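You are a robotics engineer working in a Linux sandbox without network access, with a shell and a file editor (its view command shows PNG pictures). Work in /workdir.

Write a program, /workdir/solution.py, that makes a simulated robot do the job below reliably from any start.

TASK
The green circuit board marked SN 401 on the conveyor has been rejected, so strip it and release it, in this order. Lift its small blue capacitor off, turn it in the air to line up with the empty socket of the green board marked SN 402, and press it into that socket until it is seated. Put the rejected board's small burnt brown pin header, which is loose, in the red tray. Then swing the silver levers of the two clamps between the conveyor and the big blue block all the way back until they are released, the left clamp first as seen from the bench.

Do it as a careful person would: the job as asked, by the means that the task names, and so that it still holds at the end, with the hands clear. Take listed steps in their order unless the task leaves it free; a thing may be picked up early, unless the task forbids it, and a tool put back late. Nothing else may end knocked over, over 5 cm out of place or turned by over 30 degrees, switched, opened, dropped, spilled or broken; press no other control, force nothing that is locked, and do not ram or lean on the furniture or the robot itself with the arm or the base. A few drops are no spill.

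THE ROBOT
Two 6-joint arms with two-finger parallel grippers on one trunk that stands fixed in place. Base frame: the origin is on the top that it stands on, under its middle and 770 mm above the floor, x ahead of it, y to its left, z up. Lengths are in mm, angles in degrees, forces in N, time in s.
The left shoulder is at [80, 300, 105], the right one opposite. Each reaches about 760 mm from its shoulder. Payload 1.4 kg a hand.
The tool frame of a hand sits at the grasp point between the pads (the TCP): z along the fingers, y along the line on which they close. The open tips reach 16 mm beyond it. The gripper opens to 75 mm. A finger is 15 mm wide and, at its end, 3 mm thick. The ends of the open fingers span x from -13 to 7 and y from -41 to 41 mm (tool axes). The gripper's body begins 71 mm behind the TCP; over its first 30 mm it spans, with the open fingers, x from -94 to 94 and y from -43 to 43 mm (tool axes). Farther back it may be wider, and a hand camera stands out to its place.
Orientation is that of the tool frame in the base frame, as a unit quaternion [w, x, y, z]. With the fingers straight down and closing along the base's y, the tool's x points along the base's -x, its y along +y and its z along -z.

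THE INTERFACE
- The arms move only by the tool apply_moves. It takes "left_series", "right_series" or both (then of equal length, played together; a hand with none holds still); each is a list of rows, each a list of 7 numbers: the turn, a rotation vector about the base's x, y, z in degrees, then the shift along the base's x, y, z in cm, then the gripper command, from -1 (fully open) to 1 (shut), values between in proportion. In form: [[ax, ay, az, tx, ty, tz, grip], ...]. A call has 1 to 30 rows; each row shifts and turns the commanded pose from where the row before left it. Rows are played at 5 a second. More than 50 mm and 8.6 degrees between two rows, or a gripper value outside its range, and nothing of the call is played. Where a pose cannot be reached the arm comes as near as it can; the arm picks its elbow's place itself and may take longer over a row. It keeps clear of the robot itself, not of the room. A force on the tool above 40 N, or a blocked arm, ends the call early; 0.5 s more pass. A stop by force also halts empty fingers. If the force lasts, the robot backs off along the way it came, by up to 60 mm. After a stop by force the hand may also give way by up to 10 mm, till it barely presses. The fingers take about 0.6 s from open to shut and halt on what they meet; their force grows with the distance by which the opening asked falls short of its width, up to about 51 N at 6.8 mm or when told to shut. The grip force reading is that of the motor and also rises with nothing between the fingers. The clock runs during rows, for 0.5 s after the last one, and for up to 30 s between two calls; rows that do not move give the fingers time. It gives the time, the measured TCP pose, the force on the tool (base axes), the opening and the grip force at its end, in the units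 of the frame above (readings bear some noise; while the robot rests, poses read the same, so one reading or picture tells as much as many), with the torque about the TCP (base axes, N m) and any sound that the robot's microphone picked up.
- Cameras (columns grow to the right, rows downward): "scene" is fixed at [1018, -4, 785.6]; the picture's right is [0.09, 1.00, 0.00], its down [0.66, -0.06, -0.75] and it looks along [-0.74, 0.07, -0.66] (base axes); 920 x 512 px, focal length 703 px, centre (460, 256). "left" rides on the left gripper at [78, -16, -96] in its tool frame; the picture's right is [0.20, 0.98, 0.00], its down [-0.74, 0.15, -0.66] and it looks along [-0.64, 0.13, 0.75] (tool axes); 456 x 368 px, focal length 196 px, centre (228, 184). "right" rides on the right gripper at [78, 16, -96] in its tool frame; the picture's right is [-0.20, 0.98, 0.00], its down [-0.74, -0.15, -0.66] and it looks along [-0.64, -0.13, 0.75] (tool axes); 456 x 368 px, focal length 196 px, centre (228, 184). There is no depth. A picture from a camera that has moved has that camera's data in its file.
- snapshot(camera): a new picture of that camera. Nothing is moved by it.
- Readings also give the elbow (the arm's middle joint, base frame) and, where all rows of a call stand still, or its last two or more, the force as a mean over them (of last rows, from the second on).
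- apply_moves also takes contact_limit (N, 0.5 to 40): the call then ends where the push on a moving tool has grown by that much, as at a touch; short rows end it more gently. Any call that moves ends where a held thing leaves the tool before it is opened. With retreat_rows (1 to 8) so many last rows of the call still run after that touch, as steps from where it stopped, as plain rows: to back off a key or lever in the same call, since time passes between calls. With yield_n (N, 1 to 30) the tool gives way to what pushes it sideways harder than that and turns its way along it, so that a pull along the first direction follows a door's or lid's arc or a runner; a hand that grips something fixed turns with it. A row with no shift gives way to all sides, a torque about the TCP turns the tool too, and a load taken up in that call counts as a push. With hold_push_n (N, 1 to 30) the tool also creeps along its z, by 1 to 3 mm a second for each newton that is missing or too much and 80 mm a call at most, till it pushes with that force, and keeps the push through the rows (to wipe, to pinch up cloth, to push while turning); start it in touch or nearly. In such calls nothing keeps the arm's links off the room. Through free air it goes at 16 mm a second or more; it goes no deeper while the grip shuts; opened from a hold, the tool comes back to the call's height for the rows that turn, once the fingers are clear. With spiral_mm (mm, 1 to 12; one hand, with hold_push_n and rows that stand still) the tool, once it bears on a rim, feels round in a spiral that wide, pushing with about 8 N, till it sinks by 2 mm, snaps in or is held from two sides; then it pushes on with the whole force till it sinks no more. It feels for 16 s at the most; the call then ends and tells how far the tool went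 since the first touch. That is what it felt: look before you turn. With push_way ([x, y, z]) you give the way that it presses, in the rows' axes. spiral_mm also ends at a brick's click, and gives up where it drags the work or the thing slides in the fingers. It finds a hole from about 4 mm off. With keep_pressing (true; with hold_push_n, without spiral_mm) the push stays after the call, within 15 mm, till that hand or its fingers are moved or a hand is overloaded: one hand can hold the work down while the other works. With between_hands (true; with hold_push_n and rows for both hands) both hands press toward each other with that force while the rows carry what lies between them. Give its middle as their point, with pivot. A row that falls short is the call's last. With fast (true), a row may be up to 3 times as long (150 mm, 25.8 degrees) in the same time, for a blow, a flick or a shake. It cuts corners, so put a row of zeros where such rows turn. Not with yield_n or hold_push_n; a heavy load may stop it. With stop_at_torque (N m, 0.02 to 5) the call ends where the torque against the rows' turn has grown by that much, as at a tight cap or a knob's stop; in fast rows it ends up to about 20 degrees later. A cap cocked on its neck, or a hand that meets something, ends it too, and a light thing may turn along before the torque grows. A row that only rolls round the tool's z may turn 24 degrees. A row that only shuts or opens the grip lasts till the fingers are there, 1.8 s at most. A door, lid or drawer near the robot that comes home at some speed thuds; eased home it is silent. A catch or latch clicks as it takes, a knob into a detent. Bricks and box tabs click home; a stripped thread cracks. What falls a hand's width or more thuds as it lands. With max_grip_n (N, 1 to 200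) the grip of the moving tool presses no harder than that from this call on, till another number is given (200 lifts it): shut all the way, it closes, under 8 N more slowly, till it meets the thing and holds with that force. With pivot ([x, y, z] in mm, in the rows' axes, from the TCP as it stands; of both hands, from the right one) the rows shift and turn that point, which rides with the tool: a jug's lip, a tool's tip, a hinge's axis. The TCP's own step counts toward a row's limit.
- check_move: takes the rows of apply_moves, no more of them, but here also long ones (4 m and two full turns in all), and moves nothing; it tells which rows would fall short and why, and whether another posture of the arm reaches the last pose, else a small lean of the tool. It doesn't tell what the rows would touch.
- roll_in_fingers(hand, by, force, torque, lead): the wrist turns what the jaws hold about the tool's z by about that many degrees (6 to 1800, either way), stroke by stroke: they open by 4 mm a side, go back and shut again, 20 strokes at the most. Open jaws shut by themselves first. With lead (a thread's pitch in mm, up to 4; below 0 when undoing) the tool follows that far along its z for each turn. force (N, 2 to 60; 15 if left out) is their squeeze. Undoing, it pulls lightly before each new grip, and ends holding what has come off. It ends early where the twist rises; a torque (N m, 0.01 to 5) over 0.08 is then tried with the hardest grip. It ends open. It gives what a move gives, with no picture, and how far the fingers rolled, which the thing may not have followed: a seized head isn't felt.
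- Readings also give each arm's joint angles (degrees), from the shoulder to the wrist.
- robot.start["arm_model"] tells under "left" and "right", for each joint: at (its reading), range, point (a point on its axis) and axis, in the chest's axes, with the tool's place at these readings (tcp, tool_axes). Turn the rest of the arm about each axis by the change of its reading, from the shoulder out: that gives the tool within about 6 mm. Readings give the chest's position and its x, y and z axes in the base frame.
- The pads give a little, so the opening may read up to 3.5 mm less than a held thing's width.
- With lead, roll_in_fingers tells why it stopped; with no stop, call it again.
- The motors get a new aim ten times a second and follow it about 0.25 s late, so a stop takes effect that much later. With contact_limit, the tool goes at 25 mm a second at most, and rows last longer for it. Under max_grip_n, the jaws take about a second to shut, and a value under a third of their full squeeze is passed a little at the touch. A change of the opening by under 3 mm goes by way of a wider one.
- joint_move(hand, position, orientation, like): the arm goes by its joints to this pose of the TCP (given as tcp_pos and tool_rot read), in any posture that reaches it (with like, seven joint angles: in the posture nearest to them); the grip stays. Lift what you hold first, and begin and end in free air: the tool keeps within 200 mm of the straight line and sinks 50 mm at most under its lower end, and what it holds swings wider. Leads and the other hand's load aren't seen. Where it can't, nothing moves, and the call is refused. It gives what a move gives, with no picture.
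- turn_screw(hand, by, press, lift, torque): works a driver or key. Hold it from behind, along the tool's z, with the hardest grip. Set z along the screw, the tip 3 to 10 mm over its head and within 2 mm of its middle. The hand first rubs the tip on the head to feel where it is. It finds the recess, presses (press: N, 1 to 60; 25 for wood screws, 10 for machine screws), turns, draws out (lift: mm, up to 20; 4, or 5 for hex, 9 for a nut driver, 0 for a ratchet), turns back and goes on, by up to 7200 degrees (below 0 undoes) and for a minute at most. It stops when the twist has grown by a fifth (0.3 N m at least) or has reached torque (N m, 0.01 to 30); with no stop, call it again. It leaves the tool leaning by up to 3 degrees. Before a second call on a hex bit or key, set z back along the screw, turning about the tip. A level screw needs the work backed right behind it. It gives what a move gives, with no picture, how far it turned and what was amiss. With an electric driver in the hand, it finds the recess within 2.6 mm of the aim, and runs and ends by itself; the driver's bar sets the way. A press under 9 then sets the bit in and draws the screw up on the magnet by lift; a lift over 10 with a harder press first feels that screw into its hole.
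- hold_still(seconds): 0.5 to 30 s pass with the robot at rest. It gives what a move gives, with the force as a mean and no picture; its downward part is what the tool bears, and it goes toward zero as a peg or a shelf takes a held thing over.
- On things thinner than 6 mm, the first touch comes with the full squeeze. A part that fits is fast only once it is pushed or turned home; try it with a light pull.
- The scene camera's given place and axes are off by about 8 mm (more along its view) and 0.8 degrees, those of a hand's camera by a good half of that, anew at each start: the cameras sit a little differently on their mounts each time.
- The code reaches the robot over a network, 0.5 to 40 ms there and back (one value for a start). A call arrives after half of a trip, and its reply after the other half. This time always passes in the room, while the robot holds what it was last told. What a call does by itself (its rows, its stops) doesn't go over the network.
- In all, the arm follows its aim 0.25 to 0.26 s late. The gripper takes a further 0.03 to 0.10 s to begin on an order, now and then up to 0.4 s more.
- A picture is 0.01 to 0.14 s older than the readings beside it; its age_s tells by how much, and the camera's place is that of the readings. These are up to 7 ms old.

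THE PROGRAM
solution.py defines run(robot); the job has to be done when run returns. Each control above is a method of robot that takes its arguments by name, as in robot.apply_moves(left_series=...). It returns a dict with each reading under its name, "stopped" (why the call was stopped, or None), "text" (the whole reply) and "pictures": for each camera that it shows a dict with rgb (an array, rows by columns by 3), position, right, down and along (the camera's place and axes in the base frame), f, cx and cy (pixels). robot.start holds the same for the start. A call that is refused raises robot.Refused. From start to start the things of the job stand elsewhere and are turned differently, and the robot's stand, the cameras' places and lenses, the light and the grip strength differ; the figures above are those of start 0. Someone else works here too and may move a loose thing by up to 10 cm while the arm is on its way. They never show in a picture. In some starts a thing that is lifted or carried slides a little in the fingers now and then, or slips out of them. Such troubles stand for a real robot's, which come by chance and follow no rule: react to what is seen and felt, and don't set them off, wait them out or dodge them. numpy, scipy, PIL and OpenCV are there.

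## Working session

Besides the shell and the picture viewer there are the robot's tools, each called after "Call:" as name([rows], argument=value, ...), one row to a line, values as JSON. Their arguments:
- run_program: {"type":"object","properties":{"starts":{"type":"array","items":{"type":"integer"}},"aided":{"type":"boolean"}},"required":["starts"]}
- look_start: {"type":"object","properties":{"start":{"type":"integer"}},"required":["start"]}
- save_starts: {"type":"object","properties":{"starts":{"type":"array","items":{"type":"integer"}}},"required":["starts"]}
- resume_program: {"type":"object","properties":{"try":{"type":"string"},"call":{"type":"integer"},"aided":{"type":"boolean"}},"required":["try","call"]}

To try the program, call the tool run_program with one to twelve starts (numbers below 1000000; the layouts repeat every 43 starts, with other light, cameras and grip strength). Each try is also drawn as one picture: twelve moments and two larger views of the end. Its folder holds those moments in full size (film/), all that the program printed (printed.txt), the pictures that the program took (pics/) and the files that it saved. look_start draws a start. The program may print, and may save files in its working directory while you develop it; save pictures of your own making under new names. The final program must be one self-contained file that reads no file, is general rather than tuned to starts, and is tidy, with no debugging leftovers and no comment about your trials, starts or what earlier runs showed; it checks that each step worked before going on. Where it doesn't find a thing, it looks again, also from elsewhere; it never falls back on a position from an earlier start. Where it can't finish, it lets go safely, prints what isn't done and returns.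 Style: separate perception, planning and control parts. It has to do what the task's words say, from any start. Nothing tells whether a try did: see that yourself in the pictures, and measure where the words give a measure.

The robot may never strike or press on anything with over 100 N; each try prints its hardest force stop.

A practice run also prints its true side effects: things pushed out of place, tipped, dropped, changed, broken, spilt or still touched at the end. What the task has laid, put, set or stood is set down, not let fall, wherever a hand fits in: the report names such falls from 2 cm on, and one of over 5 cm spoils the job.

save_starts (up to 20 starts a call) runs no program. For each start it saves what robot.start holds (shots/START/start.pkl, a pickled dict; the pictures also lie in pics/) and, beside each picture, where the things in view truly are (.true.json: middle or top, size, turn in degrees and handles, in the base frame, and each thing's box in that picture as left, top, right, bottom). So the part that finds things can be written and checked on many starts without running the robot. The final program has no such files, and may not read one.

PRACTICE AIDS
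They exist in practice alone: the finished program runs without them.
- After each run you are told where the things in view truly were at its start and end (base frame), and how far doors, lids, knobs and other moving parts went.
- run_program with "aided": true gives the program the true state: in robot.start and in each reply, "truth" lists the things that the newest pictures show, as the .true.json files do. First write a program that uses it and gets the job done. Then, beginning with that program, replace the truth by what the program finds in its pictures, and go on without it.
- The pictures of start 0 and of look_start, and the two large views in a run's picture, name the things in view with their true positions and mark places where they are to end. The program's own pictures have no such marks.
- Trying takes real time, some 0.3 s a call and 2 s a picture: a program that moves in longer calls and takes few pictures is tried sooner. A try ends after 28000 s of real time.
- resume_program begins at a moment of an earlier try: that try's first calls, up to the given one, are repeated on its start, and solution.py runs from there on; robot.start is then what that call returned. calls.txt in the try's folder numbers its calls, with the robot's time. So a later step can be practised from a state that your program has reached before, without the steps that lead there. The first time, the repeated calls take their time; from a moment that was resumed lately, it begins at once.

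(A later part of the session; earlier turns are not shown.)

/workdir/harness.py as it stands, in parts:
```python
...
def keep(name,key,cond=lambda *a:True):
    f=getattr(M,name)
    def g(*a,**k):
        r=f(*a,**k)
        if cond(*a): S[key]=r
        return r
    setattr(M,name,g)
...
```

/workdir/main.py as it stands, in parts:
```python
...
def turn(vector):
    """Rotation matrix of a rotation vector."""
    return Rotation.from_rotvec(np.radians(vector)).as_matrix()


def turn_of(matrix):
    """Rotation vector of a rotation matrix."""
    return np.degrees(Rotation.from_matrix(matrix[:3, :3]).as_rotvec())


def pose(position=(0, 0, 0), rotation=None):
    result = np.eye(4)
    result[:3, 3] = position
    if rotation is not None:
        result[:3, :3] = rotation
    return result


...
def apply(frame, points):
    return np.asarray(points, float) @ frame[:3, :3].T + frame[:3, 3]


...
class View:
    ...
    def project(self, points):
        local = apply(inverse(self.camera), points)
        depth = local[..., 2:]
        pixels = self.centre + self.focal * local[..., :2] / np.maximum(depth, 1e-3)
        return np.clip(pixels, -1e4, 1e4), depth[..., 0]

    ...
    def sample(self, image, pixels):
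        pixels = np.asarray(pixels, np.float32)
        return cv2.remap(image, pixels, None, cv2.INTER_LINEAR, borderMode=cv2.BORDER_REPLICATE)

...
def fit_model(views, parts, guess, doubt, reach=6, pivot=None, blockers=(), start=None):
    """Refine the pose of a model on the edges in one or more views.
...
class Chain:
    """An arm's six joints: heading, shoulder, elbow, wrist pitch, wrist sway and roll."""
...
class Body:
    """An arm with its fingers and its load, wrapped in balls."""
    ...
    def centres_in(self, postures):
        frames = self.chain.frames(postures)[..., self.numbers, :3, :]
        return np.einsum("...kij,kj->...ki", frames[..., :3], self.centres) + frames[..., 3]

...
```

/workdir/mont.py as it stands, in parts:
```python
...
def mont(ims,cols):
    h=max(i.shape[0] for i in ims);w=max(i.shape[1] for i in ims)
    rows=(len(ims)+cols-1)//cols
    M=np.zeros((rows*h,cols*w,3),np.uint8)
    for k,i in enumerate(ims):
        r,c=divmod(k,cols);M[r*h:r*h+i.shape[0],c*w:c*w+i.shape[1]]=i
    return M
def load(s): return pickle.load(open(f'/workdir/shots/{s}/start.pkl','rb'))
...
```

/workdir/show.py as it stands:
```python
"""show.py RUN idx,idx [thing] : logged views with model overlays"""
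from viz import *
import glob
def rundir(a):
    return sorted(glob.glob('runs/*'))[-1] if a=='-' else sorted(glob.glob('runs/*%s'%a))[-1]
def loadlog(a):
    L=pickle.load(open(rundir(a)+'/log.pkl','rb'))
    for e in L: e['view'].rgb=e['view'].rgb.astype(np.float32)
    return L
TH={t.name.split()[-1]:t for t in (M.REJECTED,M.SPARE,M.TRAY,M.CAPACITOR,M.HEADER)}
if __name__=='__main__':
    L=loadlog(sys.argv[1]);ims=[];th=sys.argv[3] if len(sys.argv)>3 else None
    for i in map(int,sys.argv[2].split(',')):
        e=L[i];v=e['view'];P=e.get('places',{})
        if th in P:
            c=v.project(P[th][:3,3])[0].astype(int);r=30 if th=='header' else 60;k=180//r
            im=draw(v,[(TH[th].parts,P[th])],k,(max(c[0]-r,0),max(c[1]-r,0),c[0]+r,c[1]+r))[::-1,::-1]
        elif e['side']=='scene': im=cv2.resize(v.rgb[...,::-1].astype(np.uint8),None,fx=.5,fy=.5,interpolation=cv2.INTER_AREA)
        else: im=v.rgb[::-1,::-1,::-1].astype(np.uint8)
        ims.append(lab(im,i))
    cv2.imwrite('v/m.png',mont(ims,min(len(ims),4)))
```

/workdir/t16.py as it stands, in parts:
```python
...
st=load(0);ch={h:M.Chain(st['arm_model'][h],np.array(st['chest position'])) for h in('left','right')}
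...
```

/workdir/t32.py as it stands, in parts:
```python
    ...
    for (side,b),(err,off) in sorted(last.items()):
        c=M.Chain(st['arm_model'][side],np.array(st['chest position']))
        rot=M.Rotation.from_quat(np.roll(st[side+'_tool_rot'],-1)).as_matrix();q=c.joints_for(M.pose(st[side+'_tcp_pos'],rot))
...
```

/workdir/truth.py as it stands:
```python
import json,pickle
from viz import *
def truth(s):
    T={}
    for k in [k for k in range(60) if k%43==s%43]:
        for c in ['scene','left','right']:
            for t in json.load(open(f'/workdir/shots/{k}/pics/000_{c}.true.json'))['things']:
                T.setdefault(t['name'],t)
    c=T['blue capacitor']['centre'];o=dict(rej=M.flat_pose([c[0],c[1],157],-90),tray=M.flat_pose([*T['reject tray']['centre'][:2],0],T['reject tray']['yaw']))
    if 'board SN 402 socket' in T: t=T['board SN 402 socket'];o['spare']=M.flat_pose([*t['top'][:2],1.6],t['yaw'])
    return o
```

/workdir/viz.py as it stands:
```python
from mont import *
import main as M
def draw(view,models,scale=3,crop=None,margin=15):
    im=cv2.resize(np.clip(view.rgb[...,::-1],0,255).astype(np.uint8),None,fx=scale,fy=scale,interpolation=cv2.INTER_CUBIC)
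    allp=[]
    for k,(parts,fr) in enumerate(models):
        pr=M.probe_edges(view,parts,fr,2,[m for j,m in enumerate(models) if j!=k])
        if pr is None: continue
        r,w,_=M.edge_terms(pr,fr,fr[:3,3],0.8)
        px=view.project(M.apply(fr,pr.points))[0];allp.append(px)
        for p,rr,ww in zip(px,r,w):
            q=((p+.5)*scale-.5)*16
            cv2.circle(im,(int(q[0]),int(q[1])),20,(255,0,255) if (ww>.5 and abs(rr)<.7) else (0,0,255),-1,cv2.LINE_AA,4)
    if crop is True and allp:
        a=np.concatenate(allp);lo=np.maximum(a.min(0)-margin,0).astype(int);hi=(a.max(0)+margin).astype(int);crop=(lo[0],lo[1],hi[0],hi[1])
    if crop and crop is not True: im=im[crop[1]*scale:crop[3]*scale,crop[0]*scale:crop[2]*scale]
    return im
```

```bash
cd /workdir; export OMP_NUM_THREADS=1; cat > t33.py <<'EOF'
import pickle,re,numpy as np,collections,main as M
np.set_printoptions(precision=0,suppress=True,linewidth=200)
D=pickle.load(open('runs/025_start11/keep.pkl','rb'));st=pickle.load(open('shots/11/start.pkl','rb'))
ch={s:M.Chain(st['arm_model'][s],np.array(st['chest position'])) for s in('left','right')}
R=[]
for side,T,q,c,t in D:
    b=M.Body(ch[side],side,41);P=b.centres_in(q[None])[0]
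    pole=np.hypot(P[:,0],P[:,1])-b.radii
    base=np.hypot(np.hypot(P[:,0],P[:,1]).clip(42)-42,(P[:,2]-95).clip(0))-b.radii
    foot=np.min([np.linalg.norm(P-(f[:3]+ch[side].foot),axis=1)-f[3]-b.radii for f in M.FOOT_BALLS],0)
    m=re.search(r'short by ([\d.]+) mm and ([\d.]+)',t)
    R.append((m is not None,pole.min(),pole.argmin(),base.min(),base.argmin(),foot.min(),foot.argmin(),float(m.group(1)) if m else 0,'another' in t,*T[:3,3],*q))
R=np.array(R,float)
import matplotlib;matplotlib.use('Agg');import matplotlib.pyplot as p
f,a=p.subplots(1,2,figsize=(13,6))
col=np.where(R[:,0]>0,np.where(R[:,8]>0,'b','r'),'g')
a[0].scatter(R[:,3],R[:,5],c=col,s=10);a[0].set_xlabel('base');a[0].set_ylabel('foot');a[0].grid()
a[1].scatter(R[:,1],R[:,5],c=col,s=10);a[1].set_xlabel('pole');a[1].grid();p.tight_layout();p.savefig('v/m.png',dpi=80)
bad=R[R[:,0]>0];print(bad[np.argsort(-np.minimum(bad[:,3],bad[:,5]))][:22,1:])
EOF
python t33.py
```

```text
Traceback (most recent call last):
  File "/workdir/t33.py", line 14, in <module>
    import matplotlib;matplotlib.use('Agg');import matplotlib.pyplot as p
    ^^^^^^^^^^^^^^^^^
ModuleNotFoundError: No module named 'matplotlib'
```

```bash
cd /workdir; export OMP_NUM_THREADS=1; sed -i '/matplotlib/d;/^f,a=/d;/^a\[/d;/^col=/d' t33.py; cat >> t33.py <<'EOF'
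good=R[R[:,0]==0];print('good');print(good[np.argsort(good[:,3])][:8,1:])
for name,i,j in(('base',3,5),('foot',5,3)):
  print(name,[(lo,int(((R[:,i]>=lo)&(R[:,i]<lo+5)&(R[:,j]>45)).sum()),int(((R[:,i]>=lo)&(R[:,i]<lo+5)&(R[:,j]>45)&(R[:,0]>0)).sum())) for lo in range(-5,60,5)])
EOF
python t33.py
```

```text
[[ 142.   11.  100.   11.   41.    0.   16.    0.   72.  183.   14.  -64.   -9.  129.   71.    7.  -30.]
 [  75.    6.   56.   10.   38.    0.   11.    0.  101.  162.   20. -104.  -19.  134.   70.  -11.   66.]
 [  86.    6.   65.   10.   38.    0.    3.    0.   87.  165.   64. -115.  -19.  126.   83.  -16.   57.]
 [ 136.   74.   94.   74.   37.    0.   25.    0.   69.  166.   23.  -61.  -20.  133.   71.    7.  -59.]
 [  87.    6.   63.   10.   37.   74.   37.    0.   61.  173.   47. -117.  -19.  128.   79.   -9.   49.]
 [ 124.    6.   92.   11.   36.    0.   11.    0.   73.  171.   19.  -74.  -24.  134.   68.   -2.  -41.]
 [  85.    6.   75.   10.   35.    0.    8.    0.   78. -167.   69.  107.  -27.  125.   84.    6.  -65.]
 [  74.    6.   59.   10.   35.   16.   33.    0.   66. -179.   59.  100.  -25.  125.   80.    1.  -35.]
 [ 122.   16.  105.   16.   34.    0.    6.    0.  100.  177.   59.  -47.  -30.  129.   83.    5.  -70.]
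 [ 103.   10.   70.   10.   34.    0.   14.    0.   84.  169.   46.  -87.  -30.  130.   77.    8.   68.]
 [  96.    6.   69.    9.   34.    0.   22.    0.   56.  149.   24. -106.  -32.  136.   67.  -27.  -73.]
 [  86.    9.   52.    9.   33.    0.   31.    0.  120.   64.   25.  -79.  -34.  146.   23.   -7.   -7.]
 [  79.    9.   48.   13.   33.    0.   69.    1.   82.   91.   43.  -74.  -34.  137.   46.   20.   30.]
 [ 178.    9.  141.   13.   32.    0.   36.    1.  140.  156.   46.  -32.  -37.  137.   67.   42.   72.]
 [  84.    9.   48.    9.   32.   16.   42.    1.  103.  115.   22.  -74.  -24.  133.   53.   11.   31.]
 [ 159.   11.  118.   11.   31.    0.    7.    0.  185.  114.   38.  -64.  -39.  144.   34.  -15.  -17.]
 [  53.    9.   35.   68.   31.   16.   79.    1.   62.   81.   55.  -87.  -34.  134.   45.    5.    7.]
 [  27.    4.   31.   15.   52.    0.   65.    1.  144.  -26.   60.  -89.   24.   80.   91.  -40. -113.]
 [ 157.   52.  115.   52.   30.    0.   42.    1.  145.  113.   51.  -40.  -45.  146.   42.   42.   41.]
 [  68.    6.   42.   10.   29.   16.   53.    0.   50. -174.   15.  113.  -13.  130.   70.    5.  -36.]
 [ 201.    9.  164.   20.   29.    0.   16.    1.  176. -153.   59.   22.  -47.  142.   54.  -44.  -50.]
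 [ 151.   42.  109.   42.   29.   74.   32.    0.   66. -185.   43.   52.  -14.  129.   80.  -13.   41.]]
good
[[ 39.  78.   0.  78.  44.   0.   0.   0.  69.  49.  30. -86.  -1. 113.  65. -11. -72.]
 [ 40.  74.   0.  74.  47.   0.   0.   0.  57.  55.  37. -77.   9. 105.  73.   8. -52.]
 [ 34.  16.   0.  16.  43.   0.   0.   0. 103.  61.  29. -79.  -3. 115.  65. -14. -76.]
 [ 30.   9.   1.   9.  38.   0.   0.   0.  65.  62.  17. -90. -18. 132.  39.  -5.  -9.]
 [ 35.  15.   1.  16.  45.   0.   0.   0. 100.  -6.  42. -88.   1. 110.  50. -20. -45.]
 [ 33.  78.   1.  70.  46.   0.   0.   0.  85.   9.  66. -85.   3. 100.  64.  -5. -23.]
 [ 43.   9.   1.   9.  48.   0.   0.   0. 150.  24.  18. -84.  11. 105.  65.  -7.  78.]
 [ 25.   6.   3.  78.  41.   0.   0.   0.  89.  57.  38. -92.  -9. 120.  59. -26. -66.]]
base [(-5, 0, 0), (0, 11, 5), (5, 4, 0), (10, 6, 0), (15, 7, 2), (20, 11, 0), (25, 9, 0), (30, 12, 1), (35, 14, 0), (40, 7, 0), (45, 15, 0), (50, 6, 0), (55, 8, 0)]
foot [(-5, 3, 3), (0, 5, 5), (5, 7, 7), (10, 8, 8), (15, 6, 6), (20, 11, 9), (25, 22, 17), (30, 30, 9), (35, 86, 6), (40, 81, 1), (45, 57, 0), (50, 37, 0), (55, 4, 0)]
```

```bash
cd /workdir; export OMP_NUM_THREADS=1; cat > t33.py <<'EOF'
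import pickle,re,numpy as np,collections,main as M
np.set_printoptions(precision=0,suppress=True,linewidth=200)
D=pickle.load(open('runs/025_start11/keep.pkl','rb'));st=pickle.load(open('shots/11/start.pkl','rb'))
ch={s:M.Chain(st['arm_model'][s],np.array(st['chest position'])) for s in('left','right')}
print(ch['left'].foot,ch['left'].limits.T,ch['left'].links,ch['left'].hand)
R=[]
for side,T,q,c,t in D:
    b=M.Body(ch[side],side,41);P=b.centres_in(q[None])[0][1:];r=b.radii[1:]
    base=np.hypot(np.hypot(P[:,0],P[:,1]).clip(42)-42,(P[:,2]-95).clip(0))-r
    pole=np.hypot(P[:,0],P[:,1])-r-18
    G=np.array([np.linalg.norm(P-(f[:3]+ch[side].foot),axis=1)-f[3]-r for f in M.FOOT_BALLS]);foot=G.min(0)
    m=re.search(r'short by ([\d.]+) mm and ([\d.]+)',t)
    R.append((m is not None,min(base.min(),pole.min()),foot.min(),foot.argmin()+1,G.min(1).argmin(),float(m.group(1)) if m else 0,'another' in t,*T[:3,3],*q))
R=np.array(R,float)
bad=R[(R[:,0]>0)];print(bad[np.argsort(-bad[:,2])][:30,1:])
S=R[R[:,6]==0]
print([(lo,int(((S[:,2]>=lo)&(S[:,2]<lo+5)).sum()),int(((S[:,2]>=lo)&(S[:,2]<lo+5)&(S[:,0]>0)).sum())) for lo in range(-5,80,5)])
good=R[R[:,0]==0];print(good[np.argsort(good[:,2])][:12,1:])
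EOF
python t33.py
```

```text
[ 60. 300. 105.] [[-173.  -88.   15.  -74.  -88. -118.]
 [ 148.  118.  161.  102.   88.  118.]] [ 20. 264. 252.  74.] [ -44.    0. -166.]
[[   3.  180.    1.    2.    4.    1.   73.  -27.   59.  -86.   24.   77.   81.    0.  -12.]
 [   9.  180.    1.    2.   65.    1.  144.  -26.   60.  -89.   24.   80.   91.  -40. -113.]
 [   3.  177.    1.    2.   53.    1.  120.   -2.   65.  -90.   17.   87.   90.  -34. -114.]
 [   2.  177.    1.    2.    6.    0.  117.  -23.   39.  -86.   15.   93.   72.    4.   85.]
 [   1.  176.    1.    2.   54.    1.   74.  -23.   58.  -85.   13.   91.   75.  -11.  -84.]
 [   7.  175.    1.    2.   20.    1.  129.    1.   56.  -78.    9.   96.   74.  -17.  -87.]
 [   1.  174.    1.    2.   34.    0.   62.  -37.   46.  -78.    7.  105.   52.   37.   65.]
 [   2.  171.    1.    2.    4.    0.  183.   -8.   60.  -85.   -3.  119.   34.  -45.  -50.]
 [   5.  115.   10.    2.   17.    0.   57.   87.   19. -116.    1.  121.   74.  -46. -112.]
 [  -1.  114.   16.    2.    8.    0.   80.   34.   43.  -87.    5.  104.   65.    2.   18.]
 [   2.  113.   10.    2.   16.    0.   77.   91.   15. -105.   -2.  122.   71.  -39. -107.]
 [  13.  104.   78.    2.   43.    0.   58.  107.   13. -113.   -3.  124.   65.  -13.   63.]
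 [  14.   78.    5.    2.   59.    1.   66.  -42.   12.   71.  -21.  146.   15.  -36.  -35.]
 [  52.   64.   16.    0.   31.    0.  120.   64.   25.  -79.  -34.  146.   23.   -7.   -7.]
 [ 118.   57.   16.    1.    7.    0.  185.  114.   38.  -64.  -39.  144.   34.  -15.  -17.]
 [ 105.   54.   14.    2.    7.    0.  153.  133.   58.  -87.  -51.  144.   50.  -39.  -41.]
 [  58.   50.   14.    2.   97.    1.   72.  104.   59. -111.  -56.  148.   45.  -37.  -33.]
 [  56.   49.   11.    2.   11.    0.  101.  162.   20. -104.  -19.  134.   70.  -11.   66.]
 [ 100.   49.   42.    1.   16.    0.   72.  183.   14.  -64.   -9.  129.   71.    7.  -30.]
 [ 141.   48.   11.    2.   36.    1.  140.  156.   46.  -32.  -37.  137.   67.   42.   72.]
 [  69.   48.   12.    2.   22.    0.   56.  149.   24. -106.  -32.  136.   67.  -27.  -73.]
 [ 109.   48.   12.    2.    4.    1.  139.  150.   49.  -87.  -48.  142.   59.  -36.  -49.]
 [  65.   47.   16.    1.   65.    0.  112.   74.   69.  -63.  -48.  145.   32.   25.   19.]
 [  92.   46.   46.    2.   11.    0.   73.  171.   19.  -74.  -24.  134.   68.   -2.  -41.]
 [  94.   44.   46.    2.   25.    0.   69.  166.   23.  -61.  -20.  133.   71.    7.  -59.]
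 [  65.   44.   74.    2.    3.    0.   87.  165.   64. -115.  -19.  126.   83.  -16.   57.]
 [ 115.   43.   16.    1.   42.    1.  145.  113.   51.  -40.  -45.  146.   42.   42.   41.]
 [  67.   41.   42.    2.    8.    0.   78. -167.   69.  107.  -27.  125.   84.    6.  -65.]
 [  48.   39.   16.    2.   69.    1.   82.   91.   43.  -74.  -34.  137.   46.   20.   30.]
 [  70.   38.   78.    2.   14.    0.   84.  169.   46.  -87.  -30.  130.   77.    8.   68.]]
[(-5, 4, 4), (0, 4, 4), (5, 9, 9), (10, 8, 8), (15, 6, 6), (20, 9, 7), (25, 13, 8), (30, 3, 2), (35, 11, 5), (40, 15, 3), (45, 12, 5), (50, 12, 1), (55, 10, 1), (60, 13, 1), (65, 19, 0), (70, 15, 0), (75, 17, 0)]
[[ 108.   22.   16.    2.    0.    0.  146. -151.   54.   61.  -19.  122.   69.   -1.   -9.]
 [  93.   24.   16.    2.    0.    0.  108.  165.   25.  -66.  -14.  127.   68.    0.  -14.]
 [  53.   27.   16.    2.    0.    0.   76.  150.   58.  -89.  -22.  123.   74.    3.   28.]
 [ 116.   27.   16.    2.    0.    0.  157. -130.   64.   63.  -35.  130.   56.    7.   12.]
 [  66.   29.   16.    2.    0.    0.  100.  154.   22.  -72.   -8.  123.   69.    1.   -8.]
 [  93.   29.   16.    2.    0.    0.  122.  137.   64.  -65.  -30.  127.   67.   13.   36.]
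 [ 123.   30.   46.    2.    0.    0.  105.  184.   48.  -73.  -42.  134.   73.  -13.  -41.]
 [  90.   33.   12.    2.    0.    0.   65. -144.   60.  131.  -37.  138.   77.   53.   88.]
 [  26.   37.   16.    2.    0.    0.   97.  119.   23.  -81.  -14.  126.   60.    4.   27.]
 [  35.   37.   16.    2.    0.    0.  105.   93.   15.  -77.  -19.  133.   45.    3.    8.]
 [  85.   40.   16.    2.    0.    0.  109. -148.   56.   70.  -15.  119.   74.    0.   10.]
 [ 124.   40.   16.    2.    0.    0.  177. -111.   64.   57.  -26.  126.   53.   -2.   -5.]]
```

```bash
cd /workdir; export OMP_NUM_THREADS=1; cat > t34.py <<'EOF'
import pickle,re,numpy as np,itertools,main as M
from scipy.optimize import differential_evolution as de
np.set_printoptions(precision=0,suppress=True,linewidth=200)
D=pickle.load(open('runs/025_start11/keep.pkl','rb'));st=pickle.load(open('shots/11/start.pkl','rb'))
ch={s:M.Chain(st['arm_model'][s],np.array(st['chest position'])) for s in('left','right')}
Ps=[];Y=[];Q=[]
for side,T,q,c,t in D:
    b=M.Body(ch[side],side,41);P=b.centres_in(q[None])[0][5:];r=b.radii[5:]
    base=np.hypot(np.hypot(P[:,0],P[:,1]).clip(42)-42,(P[:,2]-95).clip(0))-r
    if min(base.min(),(np.hypot(P[:,0],P[:,1])-r-18).min())<15: continue
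    Ps.append(P-ch[side].foot);Y.append('short' in t);Q.append(q)
Ps=np.array(Ps);Y=np.array(Y);Q=np.array(Q);print(len(Y),Y.sum())
def gap(x): return np.min([(np.linalg.norm(Ps-[0,0,z],axis=2)-r).min(1)-R for z,R in((-85,x[0]),(-45,x[0]),(0,x[1]))],0)
for E in (135,138,140,142,145,161):
    best=[]
    for x in itertools.product(range(40,100,5),range(45,110,5)):
        out=(gap(x)<4)|(Q[:,2]>E);best.append((4*(Y&~out).sum()+(~Y&out).sum(),x,(Y&~out).sum(),(~Y&out).sum()))
    print(E,min(best))
print([(lo,int(((Q[:,2]>=lo)&(Q[:,2]<lo+3)).sum()),int(((Q[:,2]>=lo)&(Q[:,2]<lo+3)&Y).sum())) for lo in range(120,156,3)])
EOF
python t34.py; cat t16.py
```

```text
492 81
135 (np.int64(41), (95, 70), np.int64(3), np.int64(29))
138 (np.int64(33), (95, 70), np.int64(3), np.int64(21))
140 (np.int64(33), (95, 70), np.int64(3), np.int64(21))
142 (np.int64(33), (95, 70), np.int64(3), np.int64(21))
145 (np.int64(30), (95, 70), np.int64(3), np.int64(18))
161 (np.int64(33), (95, 70), np.int64(4), np.int64(17))
[(120, 39, 0), (123, 60, 7), (126, 41, 10), (129, 14, 5), (132, 33, 13), (135, 18, 7), (138, 6, 6), (141, 15, 13), (144, 13, 10), (147, 4, 4), (150, 3, 3), (153, 0, 0)]
from truth import *
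import time,sys
np.set_printoptions(precision=0,suppress=True,linewidth=170)
st=load(0);ch={h:M.Chain(st['arm_model'][h],np.array(st['chest position'])) for h in('left','right')}
def mk(s,rej=None):
    T=truth(s);c=M.Cell();R=T['rej'] if rej is None else M.flat_pose([*rej,157],-90)
    c.places={M.REJECTED:R,M.SPARE:T['spare'],M.TRAY:T['tray'],M.CAPACITOR:R@M.flat_pose([0,0,17],42),M.HEADER:R@M.pose([0,-29,2.5])}
    def sf(side,op,without=None,extra=()):
        o=ch['right' if side=='left' else 'left']
        return M.Space(M.Body(ch[side],side,op),M.obstacles(c,without)+list(extra),M.FOOT_BALLS+[*o.foot,0])
    return c,sf
def desc(p):
    if not p: return 'none'
    m,side,g=p[0];return f"{side[0]} w{g.width:.0f} t{np.degrees(np.arccos(-g.tool[2,2])):.0f} m{m:.2f}"
if __name__=='__main__':
  for s in range(43):
    if 'spare' not in truth(s): continue
    c,sf=mk(s);line=f'{s} {c.places[M.REJECTED][:2,3]}'
    for th in (M.CAPACITOR,M.HEADER):
        t=time.time();p=M.plan_picks(sf,ch,th,c);line+=' | '+desc(p)
        if not p:
            p=M.plan_picks(sf,ch,th,c,False);line+=' > '+desc(p)
            if p:
                stp=M.plan_stopover(sf,p[0][1],th,M.inverse(p[0][2].tool),p[0][2].width,c)
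                if stp is None: line+=' NO STOP'
                else: c.places[th]=stp;line+=f' stop {stp[:2,3]} {M.wrap(M.yaw_of(stp)-M.yaw_of(c.places[M.SPARE]),180):.0f} '+desc(M.plan_picks(sf,ch,th,c))
        line+=' %.1fs'%(time.time()-t);c.places[M.CAPACITOR]=c.places[M.SPARE]@M.SEAT
    print(line)
```

```bash
cd /workdir; sed -n '/pick l capacitor/,/let go/p' runs/024_start5/events.txt | head -64 | cut -c1-150; grep -n -B12 -A3 "shut 8.5" runs/024_start15/events.txt | cut -c1-150
```

```text
 46.5  pick l capacitor w18 t40
 50.8     reg 401 0.86 n392 [ 0.  -0.2  0.1 -1.5  1.4 -4.8 -0.8]
 50.8   observe capacitor v9 [529.9  67.3 174.3]/130.7
 53.5     reg 401 0.83 n439 [ 0.  -0.1 -0.1 -1.4  1.7 -4.4 -0.5]
 53.5   observe capacitor v10 [528.8  63.9 174.2]/129.7
 57.6   settled [1.4 0.3 0.8]
 58.6   shut 18.1
 58.6     reg 401 0.80 n411 [ 0.  -0.  -0.  -1.5  1.7 -4.4 -0.1]
 58.6   observe capacitor v11 [529.4  64.5 174.6]/129.6
 61.9  deliver l
 67.1     reg 402 0.89 n374 [ 0.  -0.2  0.1 -1.6  1.5 -5.1 -0.9]
 67.1   observe 402 v12 [232.6 423.    1.7]/57.9
 67.1   held fit 0.79 n68 [ 6.2  0.7 13.2]/-0.2 [169.1  -0.2 -61.5]
 67.1   insert l [-0. -0. 11.]/180.0
 69.1      reg 402 0.86 n380 [ 0.  -0.2  0.2 -1.7  1.5 -5.3 -0.6]
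 69.1    observe 402 v13 [233.7 422.9   1.6]/58.0
 69.1    held fit 0.81 n70 [ 6.2  0.7 13.3]/-0.3 [169.2  -0.3 -61.2]
 71.0      reg 402 0.86 n379 [ 0.  -0.1  0.2 -1.8  1.6 -5.4 -0.4]
 71.0    observe 402 v14 [234.4 422.1   1.6]/57.8
 71.0    held fit 0.78 n67 [ 6.2  0.6 13.2]/-0.1 [169.3  -0.2 -61.1]
 74.2    settled [0.2 0.1 0. ]
 76.3    nudge -11.5 [6.5 3.3 5.6] [240.5 424.3  31.3] [ 0.7 -1.4  8.8]
 76.3    held fit 0.84 n66 [ 6.1  0.7 13.2]/-0.3 [169.2  -0.4 -61.2]
 76.3    ENDS [33.6 -4.   7.4] [-16.4  -4.4   5.6] motor 4.6 [([236.0, 433.0, 19.0], 59.0, 2)] [([228.0, 429.0, 2.0], 59.0, None)]
 78.2    nudge 13.0 [-0.2 -0.1 -1.4] [233.9 420.9  37.2] [ 0.7  0.2 -1.5]
 79.0      reg 402 0.86 n377 [ 0.  -0.1  0.1 -1.6  1.6 -5.3 -0.8]
 79.0    observe 402 v16 [235.5 422.7   1.6]/57.7
 79.0    held fit 0.81 n70 [ 6.2  0.6 13.3]/-0.2 [169.3  -0.2 -61.2]
 82.8    settled [ 0.9 -0.2  0.5]
 85.2    nudge -12.0 [6.8 2.8 5.9] [242.1 423.7  30.7] [-1.3 -0.9 11. ]
 85.2    held fit 0.84 n66 [ 6.1  0.7 13.2]/-0.2 [169.1  -0.3 -61.4]
 85.2    ENDS [33.3 -5.1  7.4] [-16.6  -5.3   5.6] motor 4.1 [([237.0, 433.0, 19.0], 59.0, 2)] [([229.0, 429.0, 2.0], 59.0, None)]
 87.1    nudge 13.0 [ 0.1 -0.9 -0.2] [235.4 420.   37.6] [-1.6  0.1 -2.6]
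 87.8      reg 402 0.86 n373 [ 0.  -0.2  0.1 -1.6  1.6 -5.4 -0.8]
 87.8    observe 402 v18 [236.7 423.2   1.7]/57.7
 87.8    held fit 0.81 n70 [ 6.2  0.7 13.3]/-0.2 [169.2  -0.3 -61.2]
 90.2    settled [ 0.3  0.1 -0.9]
 92.3    nudge -10.6 [2.1 0.5 2.7] [239.6 422.1  28. ] [-0.1  0.1  2.4]
 92.3    held fit 0.82 n45 [ 6.1  0.8 13.3]/-0.3 [169.2  -0.3 -61.3]
 92.3    ENDS [25.9 -0.2  1.7] [-24.1  -0.6   1.4] motor 1.2 [([233.0, 431.0, 14.0], 59.0, 0)] [([232.0, 431.0, 2.0], 59.0, None)]
 94.2    let go [240.3 422.3  29. ]/-122.5
91-156.5  seat [-0.2  0.   0. ] [  1.3   0.6 179.8]
92-161.4  overview tray[239.5 -69.3   0. ]/24.0
93-161.4  locate header
94-161.4   prepare l
95-167.1     reg 401 0.84 n390 [ 0.  -0.3  0.3 -1.4  1.8 -0.8 -1.3]
96-167.1   observe header v29 [550.6  68.8 159. ]/90.2
97-167.1  pick l header w18 t44
98-172.1     reg 401 0.76 n333 [ 0.  -0.4  0.3 -1.4  1.8 -0.7 -1.4]
99-172.1   observe header v30 [550.2  67.7 159.1]/89.0
100-174.7     reg 401 0.74 n378 [ 0.  -0.3  0.3 -1.5  1.8 -0.7 -1. ]
101-174.7   observe header v31 [550.8  69.6 159.1]/88.6
102-178.7   settled [0.1 0.2 5.4]
103:179.7   shut 8.5
104-183.0   TROUBLE the fingers did not get hold of the burnt pin header
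105-183.0  locate header
106-183.0   prepare l
```

```bash
cd /workdir; export OMP_NUM_THREADS=1; cat > t35.py <<'EOF'
from show import *
L=loadlog('024_start11');ims=[]
def face(v,P,o,a,b,la,lb):
    A,B=np.meshgrid(np.arange(-la,la,1/6),np.arange(-lb,lb,1/6))
    pts=np.array(o)+A[...,None]*np.array(a)+B[...,None]*np.array(b)
    im=v.sample(v.rgb,v.project(M.apply(P,pts))[0])[...,::-1].astype(np.uint8).copy()
    for x in range(-30,31,10): cv2.circle(im,(int((x+la)*6),int(lb*6)),1,(0,255,255),-1)
    return im
for run,i in (('024_start11',4),('024_start5',9),('024_start5',8),('024_start15',4)):
    e=loadlog(run)[i]
    if 'capacitor' in e['places']: ims.append(face(e['view'],e['places']['capacitor'],[0,0,10.8],[1,0,0],[0,1,0],30,14))
e=L[16];P=e['places']['capacitor'];best=[]
for r in (90,-90):
    f=M.fit_model([e['view']],M.CAPACITOR.parts,P@M.pose([0,0,-1],M.turn([r,0,0])),[3,3,2,5,5,5],4);print(r,f.support,f.count,M.turn_of(f.pose))
    ims.append(face(e['view'],f.pose,[0,0,-10.5],[1,0,0],[0,1,0],30,14))
cv2.imwrite('v/m.png',mont(ims,3))
EOF
python t35.py
```

```text
90 0.7721518987341772 61 [83.11105839 40.15156474 37.35530198]
-90 0.7922077922077922 61 [-84.49738095 -37.46009047  40.28878078]
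```

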